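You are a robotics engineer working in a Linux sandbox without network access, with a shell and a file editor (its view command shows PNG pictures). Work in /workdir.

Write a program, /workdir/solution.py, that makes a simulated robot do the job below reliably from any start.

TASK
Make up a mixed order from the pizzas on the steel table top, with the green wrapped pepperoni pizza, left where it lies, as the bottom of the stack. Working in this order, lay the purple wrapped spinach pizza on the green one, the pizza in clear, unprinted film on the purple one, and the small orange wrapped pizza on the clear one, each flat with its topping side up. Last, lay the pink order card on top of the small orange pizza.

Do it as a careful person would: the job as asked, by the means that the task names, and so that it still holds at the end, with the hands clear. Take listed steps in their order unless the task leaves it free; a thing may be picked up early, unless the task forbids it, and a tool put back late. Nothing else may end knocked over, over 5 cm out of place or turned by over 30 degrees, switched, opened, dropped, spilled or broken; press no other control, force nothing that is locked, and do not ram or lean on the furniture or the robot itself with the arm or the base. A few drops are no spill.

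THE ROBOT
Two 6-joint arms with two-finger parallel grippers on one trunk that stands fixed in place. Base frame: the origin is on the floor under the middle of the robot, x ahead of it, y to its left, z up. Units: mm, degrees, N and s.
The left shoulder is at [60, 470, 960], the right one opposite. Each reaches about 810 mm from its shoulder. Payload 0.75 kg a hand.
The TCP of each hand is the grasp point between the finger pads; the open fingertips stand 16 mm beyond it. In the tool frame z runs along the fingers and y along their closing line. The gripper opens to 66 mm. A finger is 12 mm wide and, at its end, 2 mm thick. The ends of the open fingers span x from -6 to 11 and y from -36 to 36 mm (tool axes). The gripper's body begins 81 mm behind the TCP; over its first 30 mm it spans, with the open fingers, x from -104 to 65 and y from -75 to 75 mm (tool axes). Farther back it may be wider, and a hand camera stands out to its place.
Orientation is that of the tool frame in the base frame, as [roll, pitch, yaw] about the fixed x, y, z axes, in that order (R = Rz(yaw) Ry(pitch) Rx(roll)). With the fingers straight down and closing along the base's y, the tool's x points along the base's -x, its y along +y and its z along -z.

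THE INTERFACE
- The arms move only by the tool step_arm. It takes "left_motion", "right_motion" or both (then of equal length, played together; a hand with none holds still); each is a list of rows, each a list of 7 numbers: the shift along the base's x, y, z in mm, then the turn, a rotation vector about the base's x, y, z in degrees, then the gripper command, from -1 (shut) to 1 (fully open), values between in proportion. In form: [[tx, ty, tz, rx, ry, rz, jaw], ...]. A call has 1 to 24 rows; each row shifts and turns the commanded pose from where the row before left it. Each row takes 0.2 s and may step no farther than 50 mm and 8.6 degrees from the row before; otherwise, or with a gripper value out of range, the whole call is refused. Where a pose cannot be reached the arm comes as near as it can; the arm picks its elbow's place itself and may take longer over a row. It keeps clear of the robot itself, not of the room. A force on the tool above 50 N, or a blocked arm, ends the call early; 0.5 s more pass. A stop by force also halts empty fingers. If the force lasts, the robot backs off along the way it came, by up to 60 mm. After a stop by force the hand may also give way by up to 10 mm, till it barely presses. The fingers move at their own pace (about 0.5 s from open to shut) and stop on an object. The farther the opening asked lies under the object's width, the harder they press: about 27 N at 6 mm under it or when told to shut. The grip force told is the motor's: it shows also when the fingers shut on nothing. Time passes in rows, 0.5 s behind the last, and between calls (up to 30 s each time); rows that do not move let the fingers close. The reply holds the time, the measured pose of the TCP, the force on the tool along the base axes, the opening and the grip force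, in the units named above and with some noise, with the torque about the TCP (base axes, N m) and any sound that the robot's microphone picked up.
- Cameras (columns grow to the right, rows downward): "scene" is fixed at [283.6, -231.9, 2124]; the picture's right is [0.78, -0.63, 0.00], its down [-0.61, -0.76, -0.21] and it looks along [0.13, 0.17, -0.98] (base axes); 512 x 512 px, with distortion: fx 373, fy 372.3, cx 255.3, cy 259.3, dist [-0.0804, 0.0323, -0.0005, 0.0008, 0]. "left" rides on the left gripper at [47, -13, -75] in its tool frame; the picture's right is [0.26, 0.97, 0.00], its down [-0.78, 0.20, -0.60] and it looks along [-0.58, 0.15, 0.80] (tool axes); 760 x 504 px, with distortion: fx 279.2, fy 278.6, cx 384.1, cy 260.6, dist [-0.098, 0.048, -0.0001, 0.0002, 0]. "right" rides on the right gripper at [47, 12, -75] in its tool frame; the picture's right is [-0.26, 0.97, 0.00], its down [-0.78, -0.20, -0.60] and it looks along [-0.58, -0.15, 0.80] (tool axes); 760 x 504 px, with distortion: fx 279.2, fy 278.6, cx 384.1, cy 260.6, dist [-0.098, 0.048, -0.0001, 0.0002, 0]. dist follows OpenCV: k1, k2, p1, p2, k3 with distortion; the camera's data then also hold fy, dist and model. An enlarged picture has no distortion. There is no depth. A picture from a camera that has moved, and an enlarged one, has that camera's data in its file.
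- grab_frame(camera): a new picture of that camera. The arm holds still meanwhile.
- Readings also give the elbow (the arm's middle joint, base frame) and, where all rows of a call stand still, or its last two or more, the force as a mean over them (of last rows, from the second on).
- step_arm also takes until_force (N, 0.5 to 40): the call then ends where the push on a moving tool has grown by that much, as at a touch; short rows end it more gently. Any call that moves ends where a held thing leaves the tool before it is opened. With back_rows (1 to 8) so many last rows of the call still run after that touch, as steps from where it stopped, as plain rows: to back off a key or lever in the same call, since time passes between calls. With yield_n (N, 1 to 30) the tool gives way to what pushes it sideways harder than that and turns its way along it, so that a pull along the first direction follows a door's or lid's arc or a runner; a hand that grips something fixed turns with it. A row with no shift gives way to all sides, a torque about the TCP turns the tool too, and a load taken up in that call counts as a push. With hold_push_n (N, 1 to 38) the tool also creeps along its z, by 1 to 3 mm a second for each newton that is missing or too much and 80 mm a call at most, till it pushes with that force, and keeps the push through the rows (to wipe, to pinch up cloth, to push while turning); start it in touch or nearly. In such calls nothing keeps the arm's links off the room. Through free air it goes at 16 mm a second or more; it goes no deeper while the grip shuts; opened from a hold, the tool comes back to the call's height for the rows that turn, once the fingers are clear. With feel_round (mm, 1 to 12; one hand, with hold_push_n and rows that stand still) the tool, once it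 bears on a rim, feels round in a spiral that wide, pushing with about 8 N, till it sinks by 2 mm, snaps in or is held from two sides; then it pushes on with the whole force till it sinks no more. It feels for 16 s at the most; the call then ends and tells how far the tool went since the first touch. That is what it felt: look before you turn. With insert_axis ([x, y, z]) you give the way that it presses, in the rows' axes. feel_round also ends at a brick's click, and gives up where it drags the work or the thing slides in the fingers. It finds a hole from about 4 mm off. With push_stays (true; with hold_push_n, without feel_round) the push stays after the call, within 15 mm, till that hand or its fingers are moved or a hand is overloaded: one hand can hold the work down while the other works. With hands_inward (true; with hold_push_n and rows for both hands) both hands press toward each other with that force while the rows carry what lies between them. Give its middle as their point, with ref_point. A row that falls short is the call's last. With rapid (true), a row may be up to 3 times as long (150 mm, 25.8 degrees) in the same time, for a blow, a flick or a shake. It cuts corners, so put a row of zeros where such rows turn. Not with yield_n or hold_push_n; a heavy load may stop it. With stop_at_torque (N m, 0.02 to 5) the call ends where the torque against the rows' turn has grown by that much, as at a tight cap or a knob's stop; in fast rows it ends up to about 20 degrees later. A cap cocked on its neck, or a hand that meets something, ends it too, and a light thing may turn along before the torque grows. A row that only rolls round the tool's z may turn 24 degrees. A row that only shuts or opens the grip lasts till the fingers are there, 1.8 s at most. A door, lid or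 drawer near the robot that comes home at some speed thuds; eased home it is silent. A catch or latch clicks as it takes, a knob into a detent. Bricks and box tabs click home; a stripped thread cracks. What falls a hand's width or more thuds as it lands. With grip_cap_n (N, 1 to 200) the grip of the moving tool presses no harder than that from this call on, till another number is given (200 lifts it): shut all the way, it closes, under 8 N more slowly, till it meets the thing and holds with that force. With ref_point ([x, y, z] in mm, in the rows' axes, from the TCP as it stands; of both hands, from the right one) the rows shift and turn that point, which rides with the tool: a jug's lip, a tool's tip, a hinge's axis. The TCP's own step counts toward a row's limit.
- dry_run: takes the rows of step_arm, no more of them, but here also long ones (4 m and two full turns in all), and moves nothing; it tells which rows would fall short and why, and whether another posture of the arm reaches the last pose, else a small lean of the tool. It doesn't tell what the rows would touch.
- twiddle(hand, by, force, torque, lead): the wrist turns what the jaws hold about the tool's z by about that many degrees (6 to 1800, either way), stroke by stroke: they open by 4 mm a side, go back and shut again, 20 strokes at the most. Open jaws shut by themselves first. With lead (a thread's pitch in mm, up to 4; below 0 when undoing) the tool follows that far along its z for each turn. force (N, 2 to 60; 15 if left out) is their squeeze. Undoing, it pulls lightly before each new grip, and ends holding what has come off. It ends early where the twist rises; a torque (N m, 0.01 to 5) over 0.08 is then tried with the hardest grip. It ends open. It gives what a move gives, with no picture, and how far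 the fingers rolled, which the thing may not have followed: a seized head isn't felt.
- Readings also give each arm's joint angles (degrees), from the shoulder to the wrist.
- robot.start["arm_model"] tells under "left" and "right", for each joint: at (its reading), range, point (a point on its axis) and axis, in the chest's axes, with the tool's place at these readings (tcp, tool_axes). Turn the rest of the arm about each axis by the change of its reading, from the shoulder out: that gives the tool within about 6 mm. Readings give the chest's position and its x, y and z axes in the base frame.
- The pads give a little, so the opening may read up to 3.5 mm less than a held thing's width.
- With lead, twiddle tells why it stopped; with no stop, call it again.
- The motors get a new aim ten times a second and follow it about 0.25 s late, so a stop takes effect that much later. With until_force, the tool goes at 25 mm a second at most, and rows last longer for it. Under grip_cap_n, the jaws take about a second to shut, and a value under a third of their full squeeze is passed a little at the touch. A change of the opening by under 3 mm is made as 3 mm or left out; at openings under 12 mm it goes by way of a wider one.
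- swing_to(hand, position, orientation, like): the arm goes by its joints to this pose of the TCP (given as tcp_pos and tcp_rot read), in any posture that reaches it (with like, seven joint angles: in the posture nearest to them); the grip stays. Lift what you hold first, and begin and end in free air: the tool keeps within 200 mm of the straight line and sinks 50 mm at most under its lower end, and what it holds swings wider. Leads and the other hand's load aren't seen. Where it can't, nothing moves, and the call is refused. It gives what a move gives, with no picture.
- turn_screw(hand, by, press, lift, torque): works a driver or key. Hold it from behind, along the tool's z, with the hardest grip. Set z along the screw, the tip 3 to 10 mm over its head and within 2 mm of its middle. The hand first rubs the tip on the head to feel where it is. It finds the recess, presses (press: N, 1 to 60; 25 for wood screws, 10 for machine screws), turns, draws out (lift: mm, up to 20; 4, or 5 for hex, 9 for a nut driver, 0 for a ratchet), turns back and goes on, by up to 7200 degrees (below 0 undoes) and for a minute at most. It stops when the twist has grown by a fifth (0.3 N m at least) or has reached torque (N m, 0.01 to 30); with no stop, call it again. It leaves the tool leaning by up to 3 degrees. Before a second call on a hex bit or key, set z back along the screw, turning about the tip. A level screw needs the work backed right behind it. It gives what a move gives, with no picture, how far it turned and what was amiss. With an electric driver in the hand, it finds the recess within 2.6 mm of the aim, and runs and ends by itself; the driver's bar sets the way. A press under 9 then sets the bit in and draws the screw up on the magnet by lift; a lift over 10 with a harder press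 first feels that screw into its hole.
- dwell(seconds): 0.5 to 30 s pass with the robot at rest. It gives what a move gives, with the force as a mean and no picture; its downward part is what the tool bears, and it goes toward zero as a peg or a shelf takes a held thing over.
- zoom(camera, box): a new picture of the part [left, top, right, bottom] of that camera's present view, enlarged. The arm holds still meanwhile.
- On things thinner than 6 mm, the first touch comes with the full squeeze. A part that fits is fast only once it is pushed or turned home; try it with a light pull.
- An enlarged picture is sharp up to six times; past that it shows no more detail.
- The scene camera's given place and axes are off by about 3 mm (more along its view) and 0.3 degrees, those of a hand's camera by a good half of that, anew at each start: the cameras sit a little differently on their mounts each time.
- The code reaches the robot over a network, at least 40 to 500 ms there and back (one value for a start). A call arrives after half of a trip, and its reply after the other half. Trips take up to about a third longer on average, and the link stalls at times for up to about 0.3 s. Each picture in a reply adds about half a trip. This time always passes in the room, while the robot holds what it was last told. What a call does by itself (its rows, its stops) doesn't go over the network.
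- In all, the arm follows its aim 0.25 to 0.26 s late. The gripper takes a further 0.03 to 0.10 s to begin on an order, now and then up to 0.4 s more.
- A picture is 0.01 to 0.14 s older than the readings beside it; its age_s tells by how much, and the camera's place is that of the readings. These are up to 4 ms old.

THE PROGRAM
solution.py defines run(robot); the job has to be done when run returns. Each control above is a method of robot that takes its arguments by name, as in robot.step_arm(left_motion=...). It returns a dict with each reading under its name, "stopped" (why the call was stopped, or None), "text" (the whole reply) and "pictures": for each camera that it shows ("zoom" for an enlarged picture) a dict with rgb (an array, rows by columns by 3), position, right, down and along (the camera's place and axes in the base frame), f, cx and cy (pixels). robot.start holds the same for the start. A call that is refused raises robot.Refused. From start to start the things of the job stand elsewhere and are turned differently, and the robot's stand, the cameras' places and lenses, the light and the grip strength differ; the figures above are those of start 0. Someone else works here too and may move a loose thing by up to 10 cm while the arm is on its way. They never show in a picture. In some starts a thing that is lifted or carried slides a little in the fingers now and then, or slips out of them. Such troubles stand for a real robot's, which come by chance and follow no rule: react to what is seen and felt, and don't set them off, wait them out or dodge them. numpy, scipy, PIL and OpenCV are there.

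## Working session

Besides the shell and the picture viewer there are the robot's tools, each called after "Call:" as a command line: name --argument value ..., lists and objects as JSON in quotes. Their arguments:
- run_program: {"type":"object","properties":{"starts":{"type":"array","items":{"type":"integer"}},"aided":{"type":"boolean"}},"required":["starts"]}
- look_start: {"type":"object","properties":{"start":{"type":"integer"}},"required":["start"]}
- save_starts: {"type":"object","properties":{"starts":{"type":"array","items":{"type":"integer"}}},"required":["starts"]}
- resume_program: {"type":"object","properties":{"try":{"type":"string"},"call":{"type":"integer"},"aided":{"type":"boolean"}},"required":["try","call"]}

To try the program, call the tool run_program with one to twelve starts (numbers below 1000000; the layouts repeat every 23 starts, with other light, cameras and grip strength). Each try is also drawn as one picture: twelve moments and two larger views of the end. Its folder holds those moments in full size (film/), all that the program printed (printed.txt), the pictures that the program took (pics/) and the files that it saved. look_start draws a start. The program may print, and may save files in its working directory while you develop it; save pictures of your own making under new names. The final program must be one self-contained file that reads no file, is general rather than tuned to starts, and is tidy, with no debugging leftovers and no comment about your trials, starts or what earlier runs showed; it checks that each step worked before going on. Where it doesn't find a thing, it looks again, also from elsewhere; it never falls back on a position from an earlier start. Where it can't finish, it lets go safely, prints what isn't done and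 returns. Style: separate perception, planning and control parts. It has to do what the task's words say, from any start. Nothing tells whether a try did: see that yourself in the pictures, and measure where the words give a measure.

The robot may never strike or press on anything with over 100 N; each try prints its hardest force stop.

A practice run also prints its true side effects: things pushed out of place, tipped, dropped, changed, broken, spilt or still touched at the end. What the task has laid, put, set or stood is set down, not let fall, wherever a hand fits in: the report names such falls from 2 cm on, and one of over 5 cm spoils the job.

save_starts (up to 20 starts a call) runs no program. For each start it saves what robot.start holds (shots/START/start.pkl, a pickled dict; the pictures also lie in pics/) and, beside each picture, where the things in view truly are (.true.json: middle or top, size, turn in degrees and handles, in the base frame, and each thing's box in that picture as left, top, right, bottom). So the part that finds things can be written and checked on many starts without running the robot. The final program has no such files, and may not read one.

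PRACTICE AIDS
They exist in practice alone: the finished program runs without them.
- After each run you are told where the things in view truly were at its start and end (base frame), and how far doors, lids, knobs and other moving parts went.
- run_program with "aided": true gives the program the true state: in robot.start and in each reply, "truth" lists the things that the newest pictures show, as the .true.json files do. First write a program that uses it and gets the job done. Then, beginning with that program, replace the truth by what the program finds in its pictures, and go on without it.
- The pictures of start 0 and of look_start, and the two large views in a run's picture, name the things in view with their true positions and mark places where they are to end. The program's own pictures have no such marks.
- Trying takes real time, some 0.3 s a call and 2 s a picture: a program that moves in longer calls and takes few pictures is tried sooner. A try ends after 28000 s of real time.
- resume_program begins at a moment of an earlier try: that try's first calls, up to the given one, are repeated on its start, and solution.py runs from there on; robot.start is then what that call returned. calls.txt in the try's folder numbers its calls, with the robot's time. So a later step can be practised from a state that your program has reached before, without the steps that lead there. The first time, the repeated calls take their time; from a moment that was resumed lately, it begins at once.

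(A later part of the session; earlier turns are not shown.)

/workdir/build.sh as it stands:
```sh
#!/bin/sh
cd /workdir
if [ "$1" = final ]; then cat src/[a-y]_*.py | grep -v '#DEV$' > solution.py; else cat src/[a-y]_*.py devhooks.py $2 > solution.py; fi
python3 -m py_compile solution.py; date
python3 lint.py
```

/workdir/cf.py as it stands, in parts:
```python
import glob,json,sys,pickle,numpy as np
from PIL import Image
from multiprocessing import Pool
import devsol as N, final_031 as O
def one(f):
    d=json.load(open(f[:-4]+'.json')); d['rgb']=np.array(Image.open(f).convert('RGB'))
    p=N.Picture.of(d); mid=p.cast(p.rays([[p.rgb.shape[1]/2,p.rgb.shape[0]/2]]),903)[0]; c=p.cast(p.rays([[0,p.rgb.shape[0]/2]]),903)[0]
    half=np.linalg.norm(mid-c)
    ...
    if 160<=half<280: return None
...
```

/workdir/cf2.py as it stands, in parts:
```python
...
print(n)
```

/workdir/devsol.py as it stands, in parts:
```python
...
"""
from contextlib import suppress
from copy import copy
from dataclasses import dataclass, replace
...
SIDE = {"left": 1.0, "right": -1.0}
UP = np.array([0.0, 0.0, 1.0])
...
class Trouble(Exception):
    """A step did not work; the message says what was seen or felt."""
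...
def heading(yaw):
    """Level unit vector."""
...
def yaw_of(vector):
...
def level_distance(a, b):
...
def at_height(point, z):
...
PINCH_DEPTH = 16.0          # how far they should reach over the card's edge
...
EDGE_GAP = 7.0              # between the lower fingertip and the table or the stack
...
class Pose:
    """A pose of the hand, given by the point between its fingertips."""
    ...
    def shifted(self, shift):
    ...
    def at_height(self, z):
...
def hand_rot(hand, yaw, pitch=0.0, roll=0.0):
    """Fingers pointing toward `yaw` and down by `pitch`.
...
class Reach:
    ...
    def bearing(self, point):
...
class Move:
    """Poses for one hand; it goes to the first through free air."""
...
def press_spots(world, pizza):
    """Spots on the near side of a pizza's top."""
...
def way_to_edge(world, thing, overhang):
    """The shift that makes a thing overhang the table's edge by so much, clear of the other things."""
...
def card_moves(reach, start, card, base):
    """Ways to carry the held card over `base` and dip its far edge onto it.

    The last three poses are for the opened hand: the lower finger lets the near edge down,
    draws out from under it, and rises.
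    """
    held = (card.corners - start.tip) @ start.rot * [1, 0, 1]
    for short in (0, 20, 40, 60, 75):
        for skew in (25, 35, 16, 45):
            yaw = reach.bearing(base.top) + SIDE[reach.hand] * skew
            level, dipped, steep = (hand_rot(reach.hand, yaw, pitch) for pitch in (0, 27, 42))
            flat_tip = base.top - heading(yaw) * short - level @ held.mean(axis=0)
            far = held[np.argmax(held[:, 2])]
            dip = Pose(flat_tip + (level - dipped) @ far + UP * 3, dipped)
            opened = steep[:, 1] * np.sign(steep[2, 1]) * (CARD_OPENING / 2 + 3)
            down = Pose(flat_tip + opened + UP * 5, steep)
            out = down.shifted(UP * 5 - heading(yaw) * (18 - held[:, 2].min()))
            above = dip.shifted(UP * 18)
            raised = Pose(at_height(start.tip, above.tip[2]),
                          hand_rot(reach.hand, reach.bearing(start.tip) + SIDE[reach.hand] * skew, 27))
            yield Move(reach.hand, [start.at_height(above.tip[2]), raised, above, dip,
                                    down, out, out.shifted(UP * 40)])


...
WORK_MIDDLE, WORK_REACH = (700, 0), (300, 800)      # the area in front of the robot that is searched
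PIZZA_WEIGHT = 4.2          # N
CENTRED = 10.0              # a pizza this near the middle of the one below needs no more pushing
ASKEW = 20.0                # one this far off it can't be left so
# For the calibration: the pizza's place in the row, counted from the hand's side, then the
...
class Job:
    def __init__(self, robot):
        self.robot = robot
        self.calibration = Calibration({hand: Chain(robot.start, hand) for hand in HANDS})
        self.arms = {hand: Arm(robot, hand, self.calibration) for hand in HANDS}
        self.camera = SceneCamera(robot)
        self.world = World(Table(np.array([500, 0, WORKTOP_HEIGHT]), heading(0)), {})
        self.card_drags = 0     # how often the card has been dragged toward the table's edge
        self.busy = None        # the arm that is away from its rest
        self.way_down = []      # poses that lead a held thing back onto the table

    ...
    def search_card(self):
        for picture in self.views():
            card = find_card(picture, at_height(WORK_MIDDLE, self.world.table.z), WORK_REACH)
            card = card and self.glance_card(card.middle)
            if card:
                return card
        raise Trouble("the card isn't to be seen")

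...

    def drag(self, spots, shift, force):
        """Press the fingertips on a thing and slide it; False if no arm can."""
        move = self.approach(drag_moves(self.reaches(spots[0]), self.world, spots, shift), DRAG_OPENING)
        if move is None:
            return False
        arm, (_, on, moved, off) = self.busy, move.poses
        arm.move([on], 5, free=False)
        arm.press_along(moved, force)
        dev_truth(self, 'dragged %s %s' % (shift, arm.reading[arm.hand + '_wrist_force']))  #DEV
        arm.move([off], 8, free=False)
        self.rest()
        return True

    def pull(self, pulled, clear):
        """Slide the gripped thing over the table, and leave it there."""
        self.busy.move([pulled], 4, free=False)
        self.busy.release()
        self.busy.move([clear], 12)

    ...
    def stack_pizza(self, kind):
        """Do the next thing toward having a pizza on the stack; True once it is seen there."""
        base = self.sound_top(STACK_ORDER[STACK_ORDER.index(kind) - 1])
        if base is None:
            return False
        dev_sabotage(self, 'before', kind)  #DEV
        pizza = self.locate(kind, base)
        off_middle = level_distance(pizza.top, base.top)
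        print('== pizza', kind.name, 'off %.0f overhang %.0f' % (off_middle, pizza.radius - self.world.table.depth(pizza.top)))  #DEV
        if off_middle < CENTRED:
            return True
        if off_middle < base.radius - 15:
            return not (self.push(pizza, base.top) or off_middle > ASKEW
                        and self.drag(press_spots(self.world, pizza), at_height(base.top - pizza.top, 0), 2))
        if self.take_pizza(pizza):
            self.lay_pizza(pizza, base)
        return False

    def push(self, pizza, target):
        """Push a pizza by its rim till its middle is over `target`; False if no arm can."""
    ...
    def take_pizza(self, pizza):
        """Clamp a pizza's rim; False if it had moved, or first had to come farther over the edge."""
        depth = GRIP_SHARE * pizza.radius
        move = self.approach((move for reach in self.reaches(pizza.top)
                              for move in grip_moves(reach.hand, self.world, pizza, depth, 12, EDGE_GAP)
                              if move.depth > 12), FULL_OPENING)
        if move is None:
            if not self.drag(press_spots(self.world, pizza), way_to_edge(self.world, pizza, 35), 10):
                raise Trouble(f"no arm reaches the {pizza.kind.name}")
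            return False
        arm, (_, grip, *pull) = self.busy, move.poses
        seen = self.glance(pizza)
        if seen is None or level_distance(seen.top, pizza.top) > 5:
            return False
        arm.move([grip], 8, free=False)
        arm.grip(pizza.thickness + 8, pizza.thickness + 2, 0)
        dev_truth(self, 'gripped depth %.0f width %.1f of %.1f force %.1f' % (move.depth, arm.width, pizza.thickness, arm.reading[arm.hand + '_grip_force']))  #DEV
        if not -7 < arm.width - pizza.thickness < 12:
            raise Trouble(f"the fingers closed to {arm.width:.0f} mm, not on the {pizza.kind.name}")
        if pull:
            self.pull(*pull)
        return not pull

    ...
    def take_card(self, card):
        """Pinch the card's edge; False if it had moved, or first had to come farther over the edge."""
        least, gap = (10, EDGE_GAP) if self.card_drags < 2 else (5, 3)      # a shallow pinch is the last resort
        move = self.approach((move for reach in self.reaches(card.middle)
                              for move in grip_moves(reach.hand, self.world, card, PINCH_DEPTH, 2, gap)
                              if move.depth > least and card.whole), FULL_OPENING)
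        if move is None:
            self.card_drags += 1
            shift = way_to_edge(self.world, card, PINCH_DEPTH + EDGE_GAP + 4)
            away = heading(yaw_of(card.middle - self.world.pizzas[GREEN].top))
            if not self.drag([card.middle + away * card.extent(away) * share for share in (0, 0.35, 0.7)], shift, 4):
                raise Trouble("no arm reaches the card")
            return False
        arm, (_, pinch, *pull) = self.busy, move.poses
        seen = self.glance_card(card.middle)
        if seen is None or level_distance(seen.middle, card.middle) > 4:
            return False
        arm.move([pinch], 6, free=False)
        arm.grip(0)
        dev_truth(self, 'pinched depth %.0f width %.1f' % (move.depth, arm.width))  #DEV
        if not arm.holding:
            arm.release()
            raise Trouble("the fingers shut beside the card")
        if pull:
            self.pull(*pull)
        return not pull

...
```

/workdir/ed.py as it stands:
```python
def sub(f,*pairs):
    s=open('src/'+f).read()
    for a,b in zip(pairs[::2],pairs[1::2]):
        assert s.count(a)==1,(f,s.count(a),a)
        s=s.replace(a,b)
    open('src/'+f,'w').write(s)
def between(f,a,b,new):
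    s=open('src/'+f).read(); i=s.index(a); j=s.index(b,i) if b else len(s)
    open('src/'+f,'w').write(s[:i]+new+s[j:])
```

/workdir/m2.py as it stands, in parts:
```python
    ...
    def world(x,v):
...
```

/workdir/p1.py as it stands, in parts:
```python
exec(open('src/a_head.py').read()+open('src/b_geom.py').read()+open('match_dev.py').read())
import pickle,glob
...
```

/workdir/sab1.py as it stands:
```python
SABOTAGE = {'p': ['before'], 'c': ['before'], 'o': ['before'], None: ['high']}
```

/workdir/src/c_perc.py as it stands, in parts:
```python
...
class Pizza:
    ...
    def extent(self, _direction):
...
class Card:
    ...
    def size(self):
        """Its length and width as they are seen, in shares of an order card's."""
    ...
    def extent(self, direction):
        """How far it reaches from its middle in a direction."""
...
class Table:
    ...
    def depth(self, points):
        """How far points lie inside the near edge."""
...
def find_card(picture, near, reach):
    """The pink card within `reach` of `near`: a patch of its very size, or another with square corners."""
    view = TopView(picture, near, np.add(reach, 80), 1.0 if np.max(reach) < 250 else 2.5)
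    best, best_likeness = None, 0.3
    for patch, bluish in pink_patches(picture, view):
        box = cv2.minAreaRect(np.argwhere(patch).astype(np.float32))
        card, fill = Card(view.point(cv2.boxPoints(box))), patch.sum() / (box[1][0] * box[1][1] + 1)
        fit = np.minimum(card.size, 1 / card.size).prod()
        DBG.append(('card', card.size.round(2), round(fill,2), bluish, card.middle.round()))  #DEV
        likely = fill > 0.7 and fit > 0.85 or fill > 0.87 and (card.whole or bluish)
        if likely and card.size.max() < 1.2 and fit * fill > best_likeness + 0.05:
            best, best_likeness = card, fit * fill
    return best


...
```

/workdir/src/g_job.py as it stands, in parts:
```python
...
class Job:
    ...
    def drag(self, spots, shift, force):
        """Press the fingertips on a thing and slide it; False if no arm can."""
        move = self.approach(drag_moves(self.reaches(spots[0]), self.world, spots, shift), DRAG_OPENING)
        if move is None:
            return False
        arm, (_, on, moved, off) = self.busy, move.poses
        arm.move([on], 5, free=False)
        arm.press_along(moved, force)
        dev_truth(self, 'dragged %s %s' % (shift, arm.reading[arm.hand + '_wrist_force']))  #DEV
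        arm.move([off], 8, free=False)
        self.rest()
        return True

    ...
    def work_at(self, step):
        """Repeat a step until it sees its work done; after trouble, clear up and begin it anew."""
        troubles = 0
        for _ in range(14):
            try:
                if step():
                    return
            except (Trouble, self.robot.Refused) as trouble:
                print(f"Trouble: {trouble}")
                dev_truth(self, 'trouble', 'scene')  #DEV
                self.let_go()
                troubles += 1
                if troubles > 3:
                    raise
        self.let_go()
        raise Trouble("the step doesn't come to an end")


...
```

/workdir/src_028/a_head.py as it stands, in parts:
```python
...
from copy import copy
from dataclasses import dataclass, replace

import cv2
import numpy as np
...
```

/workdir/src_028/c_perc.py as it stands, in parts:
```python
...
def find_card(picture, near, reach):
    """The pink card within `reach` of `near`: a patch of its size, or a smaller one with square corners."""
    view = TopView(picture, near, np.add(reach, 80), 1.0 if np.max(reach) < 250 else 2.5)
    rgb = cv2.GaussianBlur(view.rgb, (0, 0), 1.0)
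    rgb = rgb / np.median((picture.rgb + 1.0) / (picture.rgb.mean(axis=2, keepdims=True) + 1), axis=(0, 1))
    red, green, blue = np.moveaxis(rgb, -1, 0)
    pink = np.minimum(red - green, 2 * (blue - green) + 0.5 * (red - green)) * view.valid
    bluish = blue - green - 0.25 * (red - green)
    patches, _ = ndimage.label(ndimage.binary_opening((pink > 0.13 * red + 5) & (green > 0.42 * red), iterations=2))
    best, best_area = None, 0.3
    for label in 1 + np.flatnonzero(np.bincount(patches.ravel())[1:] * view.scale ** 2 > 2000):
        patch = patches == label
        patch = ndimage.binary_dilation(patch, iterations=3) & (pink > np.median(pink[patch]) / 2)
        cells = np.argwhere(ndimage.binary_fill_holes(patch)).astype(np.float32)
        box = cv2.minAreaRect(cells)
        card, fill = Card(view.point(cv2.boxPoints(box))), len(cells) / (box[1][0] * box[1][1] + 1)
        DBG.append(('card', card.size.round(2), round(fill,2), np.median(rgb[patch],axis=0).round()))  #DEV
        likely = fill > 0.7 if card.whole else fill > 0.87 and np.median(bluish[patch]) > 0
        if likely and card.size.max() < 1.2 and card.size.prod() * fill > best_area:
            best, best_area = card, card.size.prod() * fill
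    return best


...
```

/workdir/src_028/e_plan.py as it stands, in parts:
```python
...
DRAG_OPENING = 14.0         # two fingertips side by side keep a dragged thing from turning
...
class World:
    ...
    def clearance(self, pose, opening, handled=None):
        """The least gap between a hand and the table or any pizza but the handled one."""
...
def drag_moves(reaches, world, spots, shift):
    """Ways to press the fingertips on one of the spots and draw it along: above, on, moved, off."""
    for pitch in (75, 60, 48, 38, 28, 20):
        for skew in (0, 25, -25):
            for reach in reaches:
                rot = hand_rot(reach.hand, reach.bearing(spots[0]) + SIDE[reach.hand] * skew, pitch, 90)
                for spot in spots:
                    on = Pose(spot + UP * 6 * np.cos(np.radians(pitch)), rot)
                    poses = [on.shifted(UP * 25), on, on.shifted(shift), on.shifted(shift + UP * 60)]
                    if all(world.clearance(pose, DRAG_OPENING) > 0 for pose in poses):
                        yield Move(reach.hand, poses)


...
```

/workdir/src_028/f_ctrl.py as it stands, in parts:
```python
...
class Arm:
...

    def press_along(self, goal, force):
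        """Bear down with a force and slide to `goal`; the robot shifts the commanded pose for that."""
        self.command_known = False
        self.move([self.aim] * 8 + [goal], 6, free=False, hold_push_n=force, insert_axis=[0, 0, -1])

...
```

```bash
cd /workdir && python3 - <<'E'
from ed import *
sub('c_perc.py','''        fit = np.minimum(card.size, 1 / card.size).prod()
''','''        likeness = fill * np.minimum(card.size, 1 / card.size).prod()
''','''        likely = fill > 0.7 and fit > 0.85 or fill > 0.87 and (card.whole or bluish)
        if likely and card.size.max() < 1.2 and fit * fill > best_likeness + 0.05:
            best, best_likeness = card, fit * fill
''','''        likely = likeness > 0.65 if card.whole else fill > 0.87 and bluish
        if likely and card.size.max() < 1.2 and likeness > best_likeness + 0.05:
            best, best_likeness = card, likeness
''','best, best_likeness = None, 0.3','best, best_likeness = None, 0.25',
'a patch of its very size, or another with square corners','a patch of its size, or a smaller one with square corners')
sub('g_job.py','''            if card:
                return card
        raise Trouble("the card isn't to be seen")''','''            if card and (card.whole or self.world.table.depth(card.middle) > 0):
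                return card
        raise Trouble("the card isn't to be seen on the table")''',
'''        self.card_drags = 0     # how often the card has been dragged toward the table's edge
''','''        self.drags = Counter()  # how often each thing has been dragged
''',
'''    def drag(self, spots, shift, force):
        """Press the fingertips on a thing and slide it; False if no arm can."""
''','''    def drag(self, name, spots, shift, force):
        """Press the fingertips on a thing and slide it, harder if it has been tried before; False if no arm can."""
        force = min(force * (1 + self.drags[name]), MOST_PRESS)
        self.drags[name] += 1
''',
'''PIZZA_WEIGHT = 4.2          # N
''','''PIZZA_WEIGHT = 4.2          # N
MOST_PRESS = 30.0           # N, of the fingertips on a thing that they drag
''',
'''            return not (self.push(pizza, base.top) or off_middle > ASKEW
                        and self.drag(press_spots(self.world, pizza), at_height(base.top - pizza.top, 0), 2))
''','''            spots, shift = press_spots(self.world, pizza), at_height(base.top - pizza.top, 0)
            return not (self.push(pizza, base.top) or off_middle > ASKEW and self.drag(spots, shift, 2))
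''')
# keep the escalation with the callers that drag toward the edge
sub('g_job.py','''    def drag(self, name, spots, shift, force):
        """Press the fingertips on a thing and slide it, harder if it has been tried before; False if no arm can."""
        force = min(force * (1 + self.drags[name]), MOST_PRESS)
        self.drags[name] += 1
''','''    def drag(self, spots, shift, force):
        """Press the fingertips on a thing and slide it; False if no arm can."""
''',
'''    def pull(self, pulled, clear):
''','''    def drag_to_edge(self, thing, name, spots, overhang, force):
        """Drag a thing till it overhangs the table; the fingertips may slip, so each repeat presses harder."""
        self.drags[name] += 1
        if not self.drag(spots, way_to_edge(self.world, thing, overhang), min(force * self.drags[name], MOST_PRESS)):
            raise Trouble(f"no arm reaches the {name}")

    def pull(self, pulled, clear):
''',
'''            if not self.drag(press_spots(self.world, pizza), way_to_edge(self.world, pizza, 35), 10):
                raise Trouble(f"no arm reaches the {pizza.kind.name}")
''','''            self.drag_to_edge(pizza, pizza.kind.name, press_spots(self.world, pizza), 45, 14)
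''',
'''(10, EDGE_GAP) if self.card_drags < 2 else (5, 3)      #''','''(10, EDGE_GAP) if self.drags["card"] < 2 else (5, 3)   #''',
'''            self.card_drags += 1
            shift = way_to_edge(self.world, card, PINCH_DEPTH + EDGE_GAP + 4)
''','',
'''            if not self.drag([card.middle + away * card.extent(away) * share for share in (0, 0.35, 0.7)], shift, 4):
                raise Trouble("no arm reaches the card")
''','''            spots = [card.middle + away * card.extent(away) * share for share in (0, 0.35, 0.7)]
            self.drag_to_edge(card, "card", spots, PINCH_DEPTH + EDGE_GAP + 4, 4)
''')
sub('a_head.py','from contextlib import suppress\n','from collections import Counter\nfrom contextlib import suppress\n')
sub('e_plan.py','''            raised = Pose(at_height(start.tip, above.tip[2]),
                          hand_rot(reach.hand, reach.bearing(start.tip) + SIDE[reach.hand] * skew, 27))
            yield Move(reach.hand, [start.at_height(above.tip[2]), raised, above, dip,
                                    down, out, out.shifted(UP * 40)])
''','''            raised = inside.at_height(above.tip[2])
            turned = Pose(raised.tip, hand_rot(reach.hand, reach.bearing(raised.tip) + SIDE[reach.hand] * skew, 27))
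            yield Move(reach.hand, [inside, raised, turned, above, dip, down, out, out.shifted(UP * 40)])
''','''    held = (card.corners - start.tip) @ start.rot * [1, 0, 1]
''','''    held = (card.corners - start.tip) @ start.rot * [1, 0, 1]
    room = level_distance(card.middle, base.top) - card.radius - base.radius
    inside = start.shifted(start.ahead * np.clip(room, 0, 40) + UP * 25)
''','''    """Ways to carry the held card over `base` and dip its far edge onto it.
''','''    """Ways to carry the held card in over the table, then over `base`, and to dip its far edge onto that.
''')
E
./build.sh; cp solution.py devsol.py; cp final_031.py solution.py; OMP_NUM_THREADS=1 timeout 550 python3 cf.py 014 015 018 019 029 030 031 032; python3 cf2.py; cat t3.py | head -50
```

```text
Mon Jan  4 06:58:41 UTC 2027
6389 1904
old only 014_start76/295_zoom.png 139 None [ 720. -528.] (0.94,0.86 f0.75 B 720,-528) (0.93,0.74 f0.84 B 716,-530)
new only 032_start13/389_scene.png 965 [ 642. -381.] None (1.88,1.55 f0.59 B 681,-355) (1.00,1.00 f0.95 B 642,-381) (0.70,0.93 f0.82 B 745,-332)
new only 032_start13/401_scene.png 965 [ 642. -381.] None (1.87,1.54 f0.59 B 681,-354) (1.00,1.00 f0.95 B 642,-381) (0.70,0.95 f0.81 B 746,-333)
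old only 032_start19/394_zoom.png 311 None [ 678. -341.] (0.59,0.61 f0.85 B 337,-450) (0.90,0.92 f0.77 - 678,-341)
old only 032_start19/420_zoom.png 311 None [ 682. -345.] (0.59,0.62 f0.83 B 337,-450) (0.88,1.05 f0.72 - 682,-345)
new only 032_start19/423_zoom.png 314 [ 678. -344.] None (0.59,0.62 f0.84 B 337,-450) (0.96,1.00 f0.69 - 678,-344)
old only 032_start37/365_scene.png 1102 None [ 671. -317.] (0.87,1.07 f0.77 B 671,-317) (0.68,0.93 f0.84 B 678,-322)
old only 032_start37/366_zoom.png 132 None [ 673. -319.] (0.94,1.11 f0.71 B 673,-319) (0.73,1.00 f0.74 B 679,-320)
Counter({'same': 1452, 'none': 404, 'old only': 34, 'new only': 14})
exec(open('dev.py').read())
import sys
for s,dx,dy in eval(sys.argv[1]):
    st=pickle.load(open(f'shots/{s}/start.pkl','rb')); T=json.load(open(f'shots/{s}/pics/000_scene.true.json'))['things']
    for t in T: t['centre']=np.array(t['centre'])+[dx,dy,0]
    cal=Calibration({h:Chain(st,h) for h in HANDS}); Rr={h:Reach(h,cal) for h in HANDS}
    P={k:Pizza(k,at_height(t['centre'],t['foot_top_z'][1]),t['size'][0]/2) for k,t in zip((PURPLE,GREEN,CLEAR,ORANGE),T)}
    n=heading(T[4]['yaw']+90); tb=Table(at_height(T[4]['centre']-n*30,T[0]['foot_top_z'][0]),n); W=World(tb,P)
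    Q={h:rest_posture(Rr[h],tb) for h in HANDS}; o=f'{s} {dx} {dy}:'; t0=time.time()
    def app(moves,tag):
        global o
        for i,m in enumerate(moves):
            r=Rr[m.hand].route(Q[m.hand],m.poses,W)
            if r:
                p=Rr[m.hand].path(Q[m.hand],r[0],margin=0); assert p is not None,tag
                q=p[-1] if r[1] is None else r[1]
                Q[m.hand]=Rr[m.hand].path(q,m.poses)[-1]; o+=f" {tag}{m.hand[0]}{i}{'S' if r[1] is not None else ''}"; return m
        o+=f' {tag}:NONE'
    for h in HANDS:
        for place,side,pitch,roll in CALIBRATION_VIEWS:
            app(view_moves(Rr[h],sorted(P.values(),key=lambda p:-SIDE[h]*p.top[1])[place].top,side,pitch,roll),'v')
        app([Move(h,[Rr[h].pose(rest_posture(Rr[h],tb))])],'rest')
    for b,k in zip(STACK_ORDER,STACK_ORDER[1:]):
        h='right' if k is ORANGE else 'left'; p=P[k]; p.top=p.top-n*max(0,tb.depth(p.top)-(1-GRIP_SHARE)*p.radius+9)
        m=app(grip_moves(h,W,p,GRIP_SHARE*p.radius,12,7),'| g')
        if not m: print(o); continue
        for i,m2 in enumerate(lay_moves(h,W,m.poses[1].shifted(UP*18),Hold(p,m.poses[1]),P[b])):
            pa=Rr[h].path(Q[h],m2.poses)
            if pa: break
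        if not pa: print(o,'FAIL',k.name,Q[h],[(x.tip,round(yaw_of(x.ahead))) for x in m2.poses]); continue
        d=m2.poses[-1]; o+=f' lay{i} {yaw_of(d.ahead):.0f}'; p.top=at_height(d.tip+d.ahead*(p.radius-m.depth),P[b].top[2]+p.thickness)
        Q[h]=Rr[h].path(pa[-1],[d.shifted(-d.ahead*70)])[-1]
        app(push_moves([Rr[h]],W,p,P[b].top),'push'); p.top=at_height(P[b].top,p.top[2])
    app([Move(h,[Rr[h].pose(rest_posture(Rr[h],tb))])],'rest')
    c=Card(np.array([T[4]['centre']+n*38*a+tb.along*63*b for a,b in((1,1),(1,-1),(-1,-1),(-1,1))]))
    app(drag_moves([Rr[h]],W,[c.middle],-n*12),'| drag'); c.corners-=n*12
    m=app(grip_moves(h,W,c,16,2,3.5),'g')
    if not m: print(o); continue
    for i,m2 in enumerate(card_moves(Rr[h],m.poses[1],c,P[ORANGE])):
        pa=Rr[h].path(Q[h],m2.poses)
        if pa: break
    print(o,'card',i,pa and pa[-1].round(),'%.0fs'%(time.time()-t0))
```

```bash
cd /workdir && python3 - <<'E'
from ed import *
sub('e_plan.py','''start.shifted(start.ahead * np.clip(room, 0, 40) + UP * 25)''','''start.shifted((start.ahead + heading(yaw_of(base.top - start.tip))) * np.clip(room / 2, 0, 33) + UP * 25)''')
E
./build.sh; cat dev.py | head; ls shots | tr '\n' ' '; timeout 550 python3 t3.py "[(7,0,0),(0,0,0),(9,0,0),(13,0,0),(16,0,0),(19,0,0),(7,20,40),(0,-20,0),(19,-20,-20)]" | sed 's/.*| drag/drag/'; ./build.sh dev sab1.py
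```

```text
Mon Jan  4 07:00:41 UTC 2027
import glob,pickle,json,time,sys,os
DBG=[]
exec(''.join(open(f).read() for f in sorted(glob.glob('src/[a-y]_*.py'))))
np.set_printoptions(precision=1,suppress=True,linewidth=200)
0 1 12 13 14 15 16 18 19 2 5 6 7 8 9 dragr0S gr0S card 6 [ 38.  38.  48. 158. -50. -60.] 1s
dragr0S gr1S card 0 [ 46.  20.  77. 143. -47. -37.] 1s
dragr0S gr0S card 0 [ 43.  41.  42. 151. -58. -49.] 1s
dragr0S gr0S card 0 [ 38.  25.  71. 144. -48. -39.] 1s
dragr0S gr0S card 2 [ 42.  40.  43. 160. -53. -62.] 1s
dragr0S gr0S card 0 [ 40.  21.  74. 145. -49. -40.] 1s
dragr0S gr0S card 14 [ 41.  38.  48. 157. -51. -59.] 2s
dragr0S gr2S card 0 [ 48.  17.  82. 142. -46. -36.] 1s
dragr0S gr0S card 0 [ 40.  15.  82. 143. -48. -37.] 2s
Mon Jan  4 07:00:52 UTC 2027
```

Call:
run_program --starts '[13,19,52,21,32,35,37,39,47,48,76,23]' --aided true

```text
start 13: the program ran to its end; ended at 564 s after 405 calls; force stops 0; side effects: none; picture: runs/033_start13/film.png
truly, at the start (base frame, mm): wrapped pizza middle [632.0, 116.0, 903.0], turned -178.0 degrees; wrapped pizza middle [646.0, -167.0, 903.0], turned -178.0 degrees; clear-wrapped pizza middle [575.0, 439.0, 901.0], turned -178.0 degrees; small wrapped pizza middle [643.0, -456.0, 904.0], turned -178.0 degrees; order card middle [610.0, -620.0, 895.0], turned -88.0 degrees
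truly, at the end (base frame, mm): wrapped pizza middle [645.0, -168.0, 923.0], turned 158.0 degrees; wrapped pizza middle [646.0, -167.0, 903.0], turned -178.0 degrees; clear-wrapped pizza middle [646.0, -166.0, 940.0], turned 163.0 degrees; small wrapped pizza middle [642.0, -163.0, 958.0], turned -149.0 degrees; order card middle [611.0, -162.0, 969.0], turned -166.0 degrees; piece of crust middle [724.0, -742.0, 903.0]
! moved p 67
! moved c 119
! moved o 75
! dropped None high 0.59
Trouble: sabotage

start 19: the program ran to its end; ended at 583 s after 468 calls; force stops 0; side effects: order card on the floor; picture: runs/033_start19/film.png
truly, at the start (base frame, mm): wrapped pizza middle [622.0, 141.0, 920.0], turned -89.0 degrees; wrapped pizza middle [620.0, -161.0, 920.0], turned 90.0 degrees; clear-wrapped pizza middle [532.0, 486.0, 917.0], turned -16.0 degrees; small wrapped pizza middle [594.0, -475.0, 921.0], turned -180.0 degrees; order card middle [542.0, -630.0, 911.0], turned -90.0 degrees
truly, at the end (base frame, mm): wrapped pizza middle [616.0, -158.0, 942.0], turned -111.0 degrees; wrapped pizza middle [620.0, -161.0, 920.0], turned 90.0 degrees; clear-wrapped pizza middle [613.0, -155.0, 961.0], turned -26.0 degrees; small wrapped pizza middle [613.0, -158.0, 981.0], turned -167.0 degrees; order card middle [470.0, -659.0, 10.0], turned -72.0 degrees; piece of crust middle [653.0, -756.0, 919.0]; scrap tub middle [654.0, -789.0, 949.0], turned -90.0 degrees
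! moved p 61
! moved c 107
! moved o 49
Trouble: the card isn't to be seen on the table
Trouble: the card isn't to be seen on the table
Trouble: the card isn't to be seen on the table
Trouble: the card isn't to be seen on the table
Stopped, as the card isn't to be seen on the table. Not done: lay the order card on the orange pizza.

start 52: the program ran to its end; ended at 673 s after 480 calls; force stops 1, the hardest at 50 N; side effects: none; picture: runs/033_start52/film.png
truly, at the start (base frame, mm): wrapped pizza middle [615.0, 185.0, 904.0], turned 176.0 degrees; wrapped pizza middle [592.0, -119.0, 904.0], turned 176.0 degrees; clear-wrapped pizza middle [585.0, 488.0, 902.0], turned 176.0 degrees; small wrapped pizza middle [566.0, -418.0, 905.0], turned 176.0 degrees; order card middle [503.0, -569.0, 895.0], turned -94.0 degrees
truly, at the end (base frame, mm): wrapped pizza middle [593.0, -119.0, 925.0], turned 163.0 degrees; wrapped pizza middle [592.0, -119.0, 904.0], turned 176.0 degrees; clear-wrapped pizza middle [591.0, -119.0, 944.0], turned 155.0 degrees; small wrapped pizza middle [591.0, -117.0, 963.0], turned -169.0 degrees; order card middle [602.0, -115.0, 975.0], turned -142.0 degrees; piece of crust middle [603.0, -703.0, 904.0]; scrap tub middle [601.0, -736.0, 934.0], turned -94.0 degrees; piece of crust middle [599.0, -770.0, 903.0]
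! moved p 66
! moved c 149
Trouble: the left arm stopped: stopped in row 20 (left hand): the force on the tool passed its limit at 50 N (the readings are from after the stop); the commanded pose is now the measured one
! moved o 58
! dropped None high 0.71
Trouble: sabotage

start 21: the program ran to its end; ended at 573 s after 456 calls; force stops 0; side effects: order card on the floor; picture: runs/033_start21/film.png
truly, at the start (base frame, mm): wrapped pizza middle [585.0, 200.0, 907.0], turned -5.0 degrees; wrapped pizza middle [571.0, -97.0, 907.0], turned 179.0 degrees; clear-wrapped pizza middle [554.0, 568.0, 905.0], turned 72.0 degrees; small wrapped pizza middle [561.0, -401.0, 908.0], turned 179.0 degrees; order card middle [506.0, -556.0, 898.0], turned -91.0 degrees
truly, at the end (base frame, mm): 
! moved p 90
! moved c 53
! moved o 66
! heard thud 371.0
Trouble: the card isn't to be seen on the table
Trouble: the card isn't to be seen on the table
Trouble: the card isn't to be seen on the table
Trouble: the card isn't to be seen on the table
Stopped, as the card isn't to be seen on the table. Not done: lay the order card on the orange pizza.

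start 32: the program ran to its end; ended at 550 s after 380 calls; force stops 0; side effects: none; picture: runs/033_start32/film.png
truly, at the start (base frame, mm): wrapped pizza middle [685.0, 213.0, 912.0], turned 174.0 degrees; wrapped pizza middle [659.0, -69.0, 912.0], turned 174.0 degrees; clear-wrapped pizza middle [724.0, 520.0, 909.0], turned 170.0 degrees; small wrapped pizza middle [615.0, -355.0, 913.0], turned 174.0 degrees; order card middle [559.0, -513.0, 903.0], turned -96.0 degrees
truly, at the end (base frame, mm): wrapped pizza middle [659.0, -69.0, 931.0], turned 150.0 degrees; wrapped pizza middle [659.0, -69.0, 912.0], turned 174.0 degrees; clear-wrapped pizza middle [766.0, 511.0, 909.0], turned 153.0 degrees; small wrapped pizza middle [615.0, -355.0, 913.0], turned 174.0 degrees; order card middle [559.0, -513.0, 903.0], turned -96.0 degrees; piece of crust middle [655.0, -649.0, 912.0]; scrap tub middle [653.0, -683.0, 942.0], turned -96.0 degrees; piece of crust middle [649.0, -716.0, 911.0]
! moved p 54
! moved c 66
Stopped, as the step doesn't come to an end. Not done: lay the clear-wrapped pizza on the purple pizza; lay the orange pizza on the clear-wrapped pizza; lay the order card on the orange pizza.

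start 35: the program ran to its end; ended at 490 s after 289 calls; force stops 2, the hardest at 50 N; side effects: none; picture: runs/033_start35/film.png
truly, at the start (base frame, mm): wrapped pizza middle [602.0, 173.0, 909.0], turned -86.0 degrees; wrapped pizza middle [598.0, -125.0, 909.0], turned -180.0 degrees; clear-wrapped pizza middle [609.0, 480.0, 907.0], turned -98.0 degrees; small wrapped pizza middle [590.0, -422.0, 910.0], turned -180.0 degrees; order card middle [550.0, -585.0, 901.0], turned -90.0 degrees
truly, at the end (base frame, mm): wrapped pizza middle [638.0, 176.0, 909.0], turned -85.0 degrees; wrapped pizza middle [598.0, -125.0, 909.0], turned -180.0 degrees; clear-wrapped pizza middle [609.0, 480.0, 907.0], turned -98.0 degrees; small wrapped pizza middle [590.0, -422.0, 910.0], turned -180.0 degrees; order card middle [550.0, -585.0, 901.0], turned -90.0 degrees; piece of crust middle [660.0, -711.0, 909.0]; scrap tub middle [661.0, -745.0, 939.0], turned -90.0 degrees; piece of crust middle [661.0, -778.0, 909.0]
! moved p 62
Trouble: the left arm stopped: stopped in row 17 (left hand): the force on the tool passed its limit at 50 N (the readings are from after the stop); the commanded pose is now the measured one
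Trouble: the left arm stopped: stopped in row 17 (left hand): the force on the tool passed its limit at 50 N (the readings are from after the stop); the commanded pose is now the measured one
Stopped, as the step doesn't come to an end. Not done: lay the purple pizza on the green pizza; lay the clear-wrapped pizza on the purple pizza; lay the orange pizza on the clear-wrapped pizza; lay the order card on the orange pizza.

start 37: the program ran to its end; ended at 602 s after 442 calls; force stops 0; side effects: order card on the floor; picture: runs/033_start37/film.png
truly, at the start (base frame, mm): wrapped pizza middle [651.0, 182.0, 915.0], turned -100.0 degrees; wrapped pizza middle [613.0, -146.0, 915.0], turned 175.0 degrees; clear-wrapped pizza middle [689.0, 462.0, 913.0], turned -167.0 degrees; small wrapped pizza middle [572.0, -432.0, 916.0], turned 175.0 degrees; order card middle [517.0, -591.0, 907.0], turned -95.0 degrees
truly, at the end (base frame, mm): wrapped pizza middle [613.0, -141.0, 935.0], turned -118.0 degrees; wrapped pizza middle [613.0, -146.0, 915.0], turned 175.0 degrees; clear-wrapped pizza middle [612.0, -141.0, 952.0], turned 167.0 degrees; small wrapped pizza middle [608.0, -143.0, 969.0], turned 168.0 degrees; piece of crust middle [615.0, -726.0, 915.0]; scrap tub middle [612.0, -760.0, 945.0], turned -95.0 degrees; piece of crust middle [610.0, -793.0, 915.0]
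! moved p 81
! moved c 67
! moved o 84
Trouble: the card isn't to be seen on the table
Trouble: the card isn't to be seen on the table
Trouble: the card isn't to be seen on the table
Trouble: the card isn't to be seen on the table
Stopped, as the card isn't to be seen on the table. Not done: lay the order card on the orange pizza.

start 39: the program ran to its end; ended at 634 s after 419 calls; force stops 1, the hardest at 55 N; side effects: none; picture: runs/033_start39/film.png
truly, at the start (base frame, mm): wrapped pizza middle [657.0, 239.0, 919.0], turned 179.0 degrees; wrapped pizza middle [649.0, -36.0, 919.0], turned 179.0 degrees; clear-wrapped pizza middle [665.0, 575.0, 916.0], turned 93.0 degrees; small wrapped pizza middle [633.0, -334.0, 920.0], turned 179.0 degrees; order card middle [590.0, -495.0, 911.0], turned -91.0 degrees
truly, at the end (base frame, mm): wrapped pizza middle [649.0, -37.0, 938.0], turned 159.0 degrees; wrapped pizza middle [649.0, -36.0, 919.0], turned 179.0 degrees; clear-wrapped pizza middle [649.0, -33.0, 955.0], turned 78.0 degrees; small wrapped pizza middle [648.0, -35.0, 972.0], turned -147.0 degrees; order card middle [622.0, -32.0, 983.0], turned -160.0 degrees; piece of crust middle [697.0, -624.0, 919.0]; scrap tub middle [697.0, -657.0, 949.0], turned -91.0 degrees; piece of crust middle [697.0, -690.0, 918.0]
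! moved p 91
Trouble: the left arm stopped: stopped in row 17 (left hand): the force on the tool passed its limit at 55 N (the readings are from after the stop); the commanded pose is now the measured one
! moved o 75
! dropped None high 0.62
Trouble: sabotage

start 47: the program ran to its end; ended at 252 s after 189 calls; force stops 4, the hardest at 50 N; side effects: none; picture: runs/033_start47/film.png
truly, at the start (base frame, mm): wrapped pizza middle [636.0, 156.0, 904.0], turned -178.0 degrees; wrapped pizza middle [635.0, -154.0, 904.0], turned -178.0 degrees; clear-wrapped pizza middle [553.0, 537.0, 902.0], turned -54.0 degrees; small wrapped pizza middle [633.0, -449.0, 906.0], turned -178.0 degrees; order card middle [581.0, -615.0, 895.0], turned -88.0 degrees
truly, at the end (base frame, mm): wrapped pizza middle [684.0, 157.0, 904.0], turned -177.0 degrees; wrapped pizza middle [635.0, -154.0, 904.0], turned -178.0 degrees; clear-wrapped pizza middle [553.0, 537.0, 902.0], turned -54.0 degrees; small wrapped pizza middle [633.0, -449.0, 906.0], turned -178.0 degrees; order card middle [581.0, -615.0, 895.0], turned -88.0 degrees; piece of crust middle [701.0, -728.0, 903.0]; scrap tub middle [702.0, -762.0, 933.0], turned -88.0 degrees
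! moved p 48
Trouble: the left arm stopped: stopped in row 17 (left hand): the force on the tool passed its limit at 50 N (the readings are from after the stop); the commanded pose is now the measured one
Trouble: the left arm stopped: stopped in row 17 (left hand): the force on the tool passed its limit at 50 N (the readings are from after the stop); the commanded pose is now the measured one
Trouble: the left arm stopped: stopped in row 17 (left hand): the force on the tool passed its limit at 50 N (the readings are from after the stop); the commanded pose is now the measured one
Trouble: the left arm stopped: stopped in row 17 (left hand): the force on the tool passed its limit at 50 N (the readings are from after the stop); the commanded pose is now the measured one
Stopped, as the left arm stopped: stopped in row 17 (left hand): the force on the tool passed its limit at 50 N (the readings are from after the stop); the commanded pose is now the measured one. Not done: lay the purple pizza on the green pizza; lay the clear-wrapped pizza on the purple pizza; lay the orange pizza on the clear-wrapped pizza; lay the order card on the orange pizza.

start 48: the program ran to its end; ended at 485 s after 413 calls; force stops 0; side effects: none; picture: runs/033_start48/film.png
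truly, at the start (base frame, mm): wrapped pizza middle [625.0, 167.0, 905.0], turned 176.0 degrees; wrapped pizza middle [600.0, -107.0, 905.0], turned 176.0 degrees; clear-wrapped pizza middle [657.0, 479.0, 903.0], turned 78.0 degrees; small wrapped pizza middle [568.0, -403.0, 906.0], turned 176.0 degrees; order card middle [515.0, -561.0, 897.0], turned -94.0 degrees
truly, at the end (base frame, mm): wrapped pizza middle [599.0, -104.0, 925.0], turned 152.0 degrees; wrapped pizza middle [600.0, -107.0, 905.0], turned 176.0 degrees; clear-wrapped pizza middle [596.0, -103.0, 942.0], turned 56.0 degrees; small wrapped pizza middle [597.0, -103.0, 959.0], turned 179.0 degrees; order card middle [603.0, -99.0, 970.0], turned -97.0 degrees; piece of crust middle [614.0, -696.0, 905.0]; scrap tub middle [612.0, -730.0, 935.0], turned -94.0 degrees; piece of crust middle [610.0, -763.0, 905.0]
! moved p 84
! moved c 46
! moved o 99
! dropped None high 0.51
Trouble: sabotage

start 76: the program ran to its end; ended at 742 s after 445 calls; force stops 1, the hardest at 50 N; side effects: order card on the floor; picture: runs/033_start76/film.png
truly, at the start (base frame, mm): wrapped pizza middle [716.0, 224.0, 902.0], turned 179.0 degrees; wrapped pizza middle [697.0, -86.0, 902.0], turned 179.0 degrees; clear-wrapped pizza middle [652.0, 526.0, 899.0], turned 179.0 degrees; small wrapped pizza middle [677.0, -380.0, 903.0], turned 179.0 degrees; order card middle [620.0, -534.0, 893.0], turned -91.0 degrees
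truly, at the end (base frame, mm): wrapped pizza middle [698.0, -87.0, 924.0], turned 154.0 degrees; wrapped pizza middle [700.0, -86.0, 902.0], turned 179.0 degrees; clear-wrapped pizza middle [695.0, -85.0, 944.0], turned 156.0 degrees; small wrapped pizza middle [690.0, -86.0, 963.0], turned 167.0 degrees; order card middle [586.0, -655.0, -8.0], turned -67.0 degrees; piece of crust middle [728.0, -663.0, 901.0]; scrap tub middle [727.0, -696.0, 931.0], turned -91.0 degrees
! moved p 89
Trouble: the left arm stopped: stopped in row 22 (left hand): the force on the tool passed its limit at 50 N (the readings are from after the stop); the commanded pose is now the measured one
! moved c 121
! moved o 77
Trouble: the card isn't to be seen on the table
Trouble: the card isn't to be seen on the table
Trouble: the card isn't to be seen on the table
Trouble: the card isn't to be seen on the table
Stopped, as the card isn't to be seen on the table. Not done: lay the order card on the orange pizza.

start 23: the program ran to its end; ended at 563 s after 476 calls; force stops 0; side effects: order card on the floor; picture: runs/033_start23/film.png
truly, at the start (base frame, mm): wrapped pizza middle [595.0, 200.0, 907.0], turned 177.0 degrees; wrapped pizza middle [580.0, -104.0, 907.0], turned 177.0 degrees; clear-wrapped pizza middle [559.0, 502.0, 905.0], turned 177.0 degrees; small wrapped pizza middle [560.0, -404.0, 909.0], turned 177.0 degrees; order card middle [500.0, -556.0, 898.0], turned -93.0 degrees
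truly, at the end (base frame, mm): wrapped pizza middle [581.0, -104.0, 929.0], turned 157.0 degrees; wrapped pizza middle [580.0, -104.0, 907.0], turned 177.0 degrees; clear-wrapped pizza middle [581.0, -103.0, 948.0], turned 160.0 degrees; small wrapped pizza middle [581.0, -103.0, 967.0], turned -173.0 degrees; order card middle [424.0, -624.0, -2.0], turned -35.0 degrees; piece of crust middle [604.0, -687.0, 907.0]; scrap tub middle [602.0, -721.0, 937.0], turned -93.0 degrees; piece of crust middle [601.0, -754.0, 906.0]
! moved p 95
! moved c 118
! moved o 61
! heard thud, thud 367.5
Trouble: the card isn't to be seen on the table
Trouble: the card isn't to be seen on the table
Trouble: the card isn't to be seen on the table
Trouble: the card isn't to be seen on the table
Stopped, as the card isn't to be seen on the table. Not done: lay the order card on the orange pizza.
```

```bash
cd /workdir && cp final_031.py solution.py && python3 sm.py 033
```

```text
033_start13: <! moved p 67> P290/-13 P289/36 g29 P291/69 g61 [t2] [t2] P69 P1 | <! moved c 119> C614/-26 C607/35 g28 C608/70 g59 [t2] [t2] [t2] C71 C2 | <! moved o 75> O283/-28 O268/36 g29 O270/63 g52 [t1] [t1] O82 O3 | K464/13.8 K464/25.4 g16 <! dropped None high 0.59> <Trouble: sabotage> K209/17.2 K227/26.5 g16 K31 | F 33.0
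033_start19: <! moved p 61> P308/-24 P306/37 g30 P313/76 g68 [t2] [t2] P75 P5 | <! moved c 107> C638/15 C637/35 g26 C635/79 g66 [t2] [t2] [t2] C76 C5 | <! moved o 49> O311/-2 O322/33 g26 O324/69 g58 [t2] [t2] O84 O3 | <Trouble: the card isn't to be seen on the table> <Trouble: the card isn't to be seen on the table> <Trouble: the card isn't to be seen on the table> <Trouble: the card isn't to be seen on the table> <Stopped, as the card isn't to be seen on the table. Not done> F 33.5
033_start21: <! moved p 90> P319/-37 P306/35 g28 P306/77 g67 [t1] [t1] P73 P3 | <! moved c 53> C658/26 g19 C656/74 g65 [t1 dw-0.2] [t1 dw-0.2] [t2 dw-0.2] C80 C4 | <! moved o 66> O303/-17 O336/47 g39 O338/69 g58 <! heard thud 371.0> [] [] [] O84 O2 | <Trouble: the card isn't to be seen on the table> <Trouble: the card isn't to be seen on the table> <Trouble: the card isn't to be seen on the table> <Trouble: the card isn't to be seen on the table> <Stopped, as the card isn't to be seen on the table. Not done> F 33.1
033_start23: <! moved p 95> P319/-37 P307/34 g27 P310/79 g66 [t2] [t2] P75 P1 | <! moved c 118> C599/-13 C595/30 g23 C599/77 g65 [t2] [t2] [t2] C78 C1 | <! moved o 61> O293/-16 O318/40 g32 O320/70 g57 <! heard thud, thud 367.5> [t1] [t1] O88 O1 | <Trouble: the card isn't to be seen on the table> <Trouble: the card isn't to be seen on the table> <Trouble: the card isn't to be seen on the table> <Trouble: the card isn't to be seen on the table> <Stopped, as the card isn't to be seen on the table. Not done> F 33.4
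033_start32: <! moved p 54> P288/-1 P287/10 P287/19 P285/24 g17 P284/71 g61 [t3] [t3] P69 P0 | <! moved c 66> C598/-23 C592/-9 C593/-10 C594/-10 C591/-4 C593/-5 C592/-5 C592/-5 C591/-7 C592/-5 C588/8 C589/2 C589/3 C589/5 <Stopped, as the step doesn't come to an end. Not done: lay t> F 32.9
033_start35: <! moved p 62> P305/-11 P304/-8 P304/-6 P304/-6 <Trouble: the left arm stopped: stopped in row 17 (left hand)> P304/-6 P304/-3 <Trouble: the left arm stopped: stopped in row 17 (left hand)> P304/-3 P304/-1 P303/2 P303/4 P303/6 P303/9 P303/11 P303/12 <Stopped, as the step doesn't come to an end. Not done: lay t> F 32.9
033_start37: <! moved p 81> P342/-37 P332/36 g29 P335/70 g60 [t2] [t1] [t2] P67 P5 | <! moved c 67> C616/-38 C606/34 g27 C604/68 g59 [t2] [t2] [t2] C72 C2 | <! moved o 84> O276/-31 O317/51 g44 O315/62 g52 [t2] [t2] [t2] O75 O3 | <Trouble: the card isn't to be seen on the table> <Trouble: the card isn't to be seen on the table> <Trouble: the card isn't to be seen on the table> <Trouble: the card isn't to be seen on the table> <Stopped, as the card isn't to be seen on the table. Not done> F 19.5
033_start39: <! moved p 91> P290/-41 P286/39 g32 P287/70 g60 [t2] [t2] P68 P1 | <Trouble: the left arm stopped: stopped in row 17 (left hand)> C609/0 C608/36 g29 C608/70 g58 [t2] [t2] [t2] C73 C3 | <! moved o 75> O287/-30 O265/41 g34 O265/62 g52 [t2] [t2] O80 O2 | K473/-54.0 K478/32.7 g15 <! dropped None high 0.62> <Trouble: sabotage> K201/14.6 K226/28.9 g16 K26 | F 21.0
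033_start47: <! moved p 48> P315/-4 P315/-5 P315/-7 <Trouble: the left arm stopped: stopped in row 17 (left hand)> P315/-7 <Trouble: the left arm stopped: stopped in row 17 (left hand)> P315/-6 <Trouble: the left arm stopped: stopped in row 17 (left hand)> P315/-6 <Trouble: the left arm stopped: stopped in row 17 (left hand)> <Stopped, as the left arm stopped: stopped in row 17 (left ha> F 21.0
033_start48: <! moved p 84> P288/-33 P272/26 g19 P276/70 g59 [t3 dw0.9] [t4 dw1.1 s-3,6] P61 P5 | <! moved c 46> C587/-6 C581/31 g24 C580/69 g58 [t2 dw0.8] [t2 dw0.8 s-3,-1] [t2 dw1.0] C70 C2 | <! moved o 99> O330/-53 O278/30 g23 O281/61 g51 [t1] [t1] O77 O1 | K468/27.8 g12 K469/35.6 g15 <! dropped None high 0.51> <Trouble: sabotage> K218/31.0 g11 K220/39.7 g16 K6 | F 26.1
033_start52: <! moved p 66> P313/-12 P312/-7 P308/6 P306/21 g14 P307/77 g65 [t2 dw0.7] [t3 dw1.1 s-17,9] P69 P0 | <! moved c 149> C620/-50 C616/-25 <Trouble: the left arm stopped: stopped in row 20 (left hand)> C613/6 C612/15 C612/24 g17 C611/76 g64 [t4 dw0.8] [t4 dw1.1 s-9,-1] [t3 dw1.1 s-2,4] C74 C2 | <! moved o 58> O295/-15 O312/35 g28 O314/68 g56 [t4 dw3.1 s4,3] [t1 dw1.1] O83 O2 | K467/28.7 g14 <! dropped None high 0.71> <Trouble: sabotage> K281/-4.0 K283/20.4 g13 K284/26.7 g16 K11 | F 28.7
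033_start76: <! moved p 89> P327/-49 P324/-36 <Trouble: the left arm stopped: stopped in row 22 (left hand)> P316/15 P299/40 g33 P304/78 g68 [t2] [t2 s2,-6] P81 P2 | <! moved c 121> C612/-15 C607/31 g24 C605/76 g66 [t1] [t1 dw0.3] [t1 dw0.3] C77 C3 | <! moved o 77> O283/-31 O365/60 g53 [t2] [t2] [t1 s-2,-4] O83 O2 | <Trouble: the card isn't to be seen on the table> <Trouble: the card isn't to be seen on the table> <Trouble: the card isn't to be seen on the table> <Trouble: the card isn't to be seen on the table> <Stopped, as the card isn't to be seen on the table. Not done> F 28.0
```

```bash
cd /workdir && python3 - <<'E'
from ed import *
sub('g_job.py','''MOST_PRESS = 30.0           # N, of the fingertips on a thing that they drag
''','',
'''    def drag(self, spots, shift, force):
''','''    def drag(self, spots, shift, force, step):
''','arm.press_along(moved, force)','arm.press_along(moved, force, step)',
'self.drag(spots, shift, 2))','self.drag(spots, shift, 2, 6))',
'''the fingertips may slip, so each repeat presses harder."""
        self.drags[name] += 1
        if not self.drag(spots, way_to_edge(self.world, thing, overhang), min(force * self.drags[name], MOST_PRESS)):
''','''a repeat goes slowly, so that the fingertips slip less."""
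        self.drags[name] += 1
        if not self.drag(spots, way_to_edge(self.world, thing, overhang), force, 6 if self.drags[name] == 1 else 0.8):
''','press_spots(self.world, pizza), 45, 14)','press_spots(self.world, pizza), 35, 10)','range(14)','range(20)')
sub('f_ctrl.py','def press_along(self, goal, force):','def press_along(self, goal, force, step):','[goal], 6, free','[goal], step, free')
sub('e_plan.py','''    for pitch in (75, 60, 48, 38, 28, 20):
        for skew in (0, 25, -25):
            for reach in reaches:
                rot = hand_rot(reach.hand, reach.bearing(spots[0]) + SIDE[reach.hand] * skew, pitch, 90)
                for spot in spots:
                    on = Pose(spot + UP * 6 * np.cos(np.radians(pitch)), rot)
                    poses = [on.shifted(UP * 25), on, on.shifted(shift), on.shifted(shift + UP * 60)]
                    if all(world.clearance(pose, DRAG_OPENING) > 0 for pose in poses):
                        yield Move(reach.hand, poses)
''','''    for pitches in ((75, 60, 48), (38, 28, 20)):
        for spot, pitch, skew, reach in product(spots, pitches, (0, 25, -25), reaches):
            rot = hand_rot(reach.hand, reach.bearing(spot) + SIDE[reach.hand] * skew, pitch, 90)
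            on = Pose(spot + UP * 6 * np.cos(np.radians(pitch)), rot)
            poses = [on.shifted(UP * 25), on, on.shifted(shift), on.shifted(shift + UP * 60)]
            if all(world.clearance(pose, DRAG_OPENING) > 0 for pose in poses):
                yield Move(reach.hand, poses)
''')
sub('a_head.py','from dataclasses import dataclass, replace\n','from dataclasses import dataclass, replace\nfrom itertools import product\n')
E
echo "SABOTAGE = {'p': ['before'], 'c': ['before'], 'o': ['high'], None: ['high']}" > sab3.py; ./build.sh dev sab3.py
```

```text
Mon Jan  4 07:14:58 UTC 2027
```

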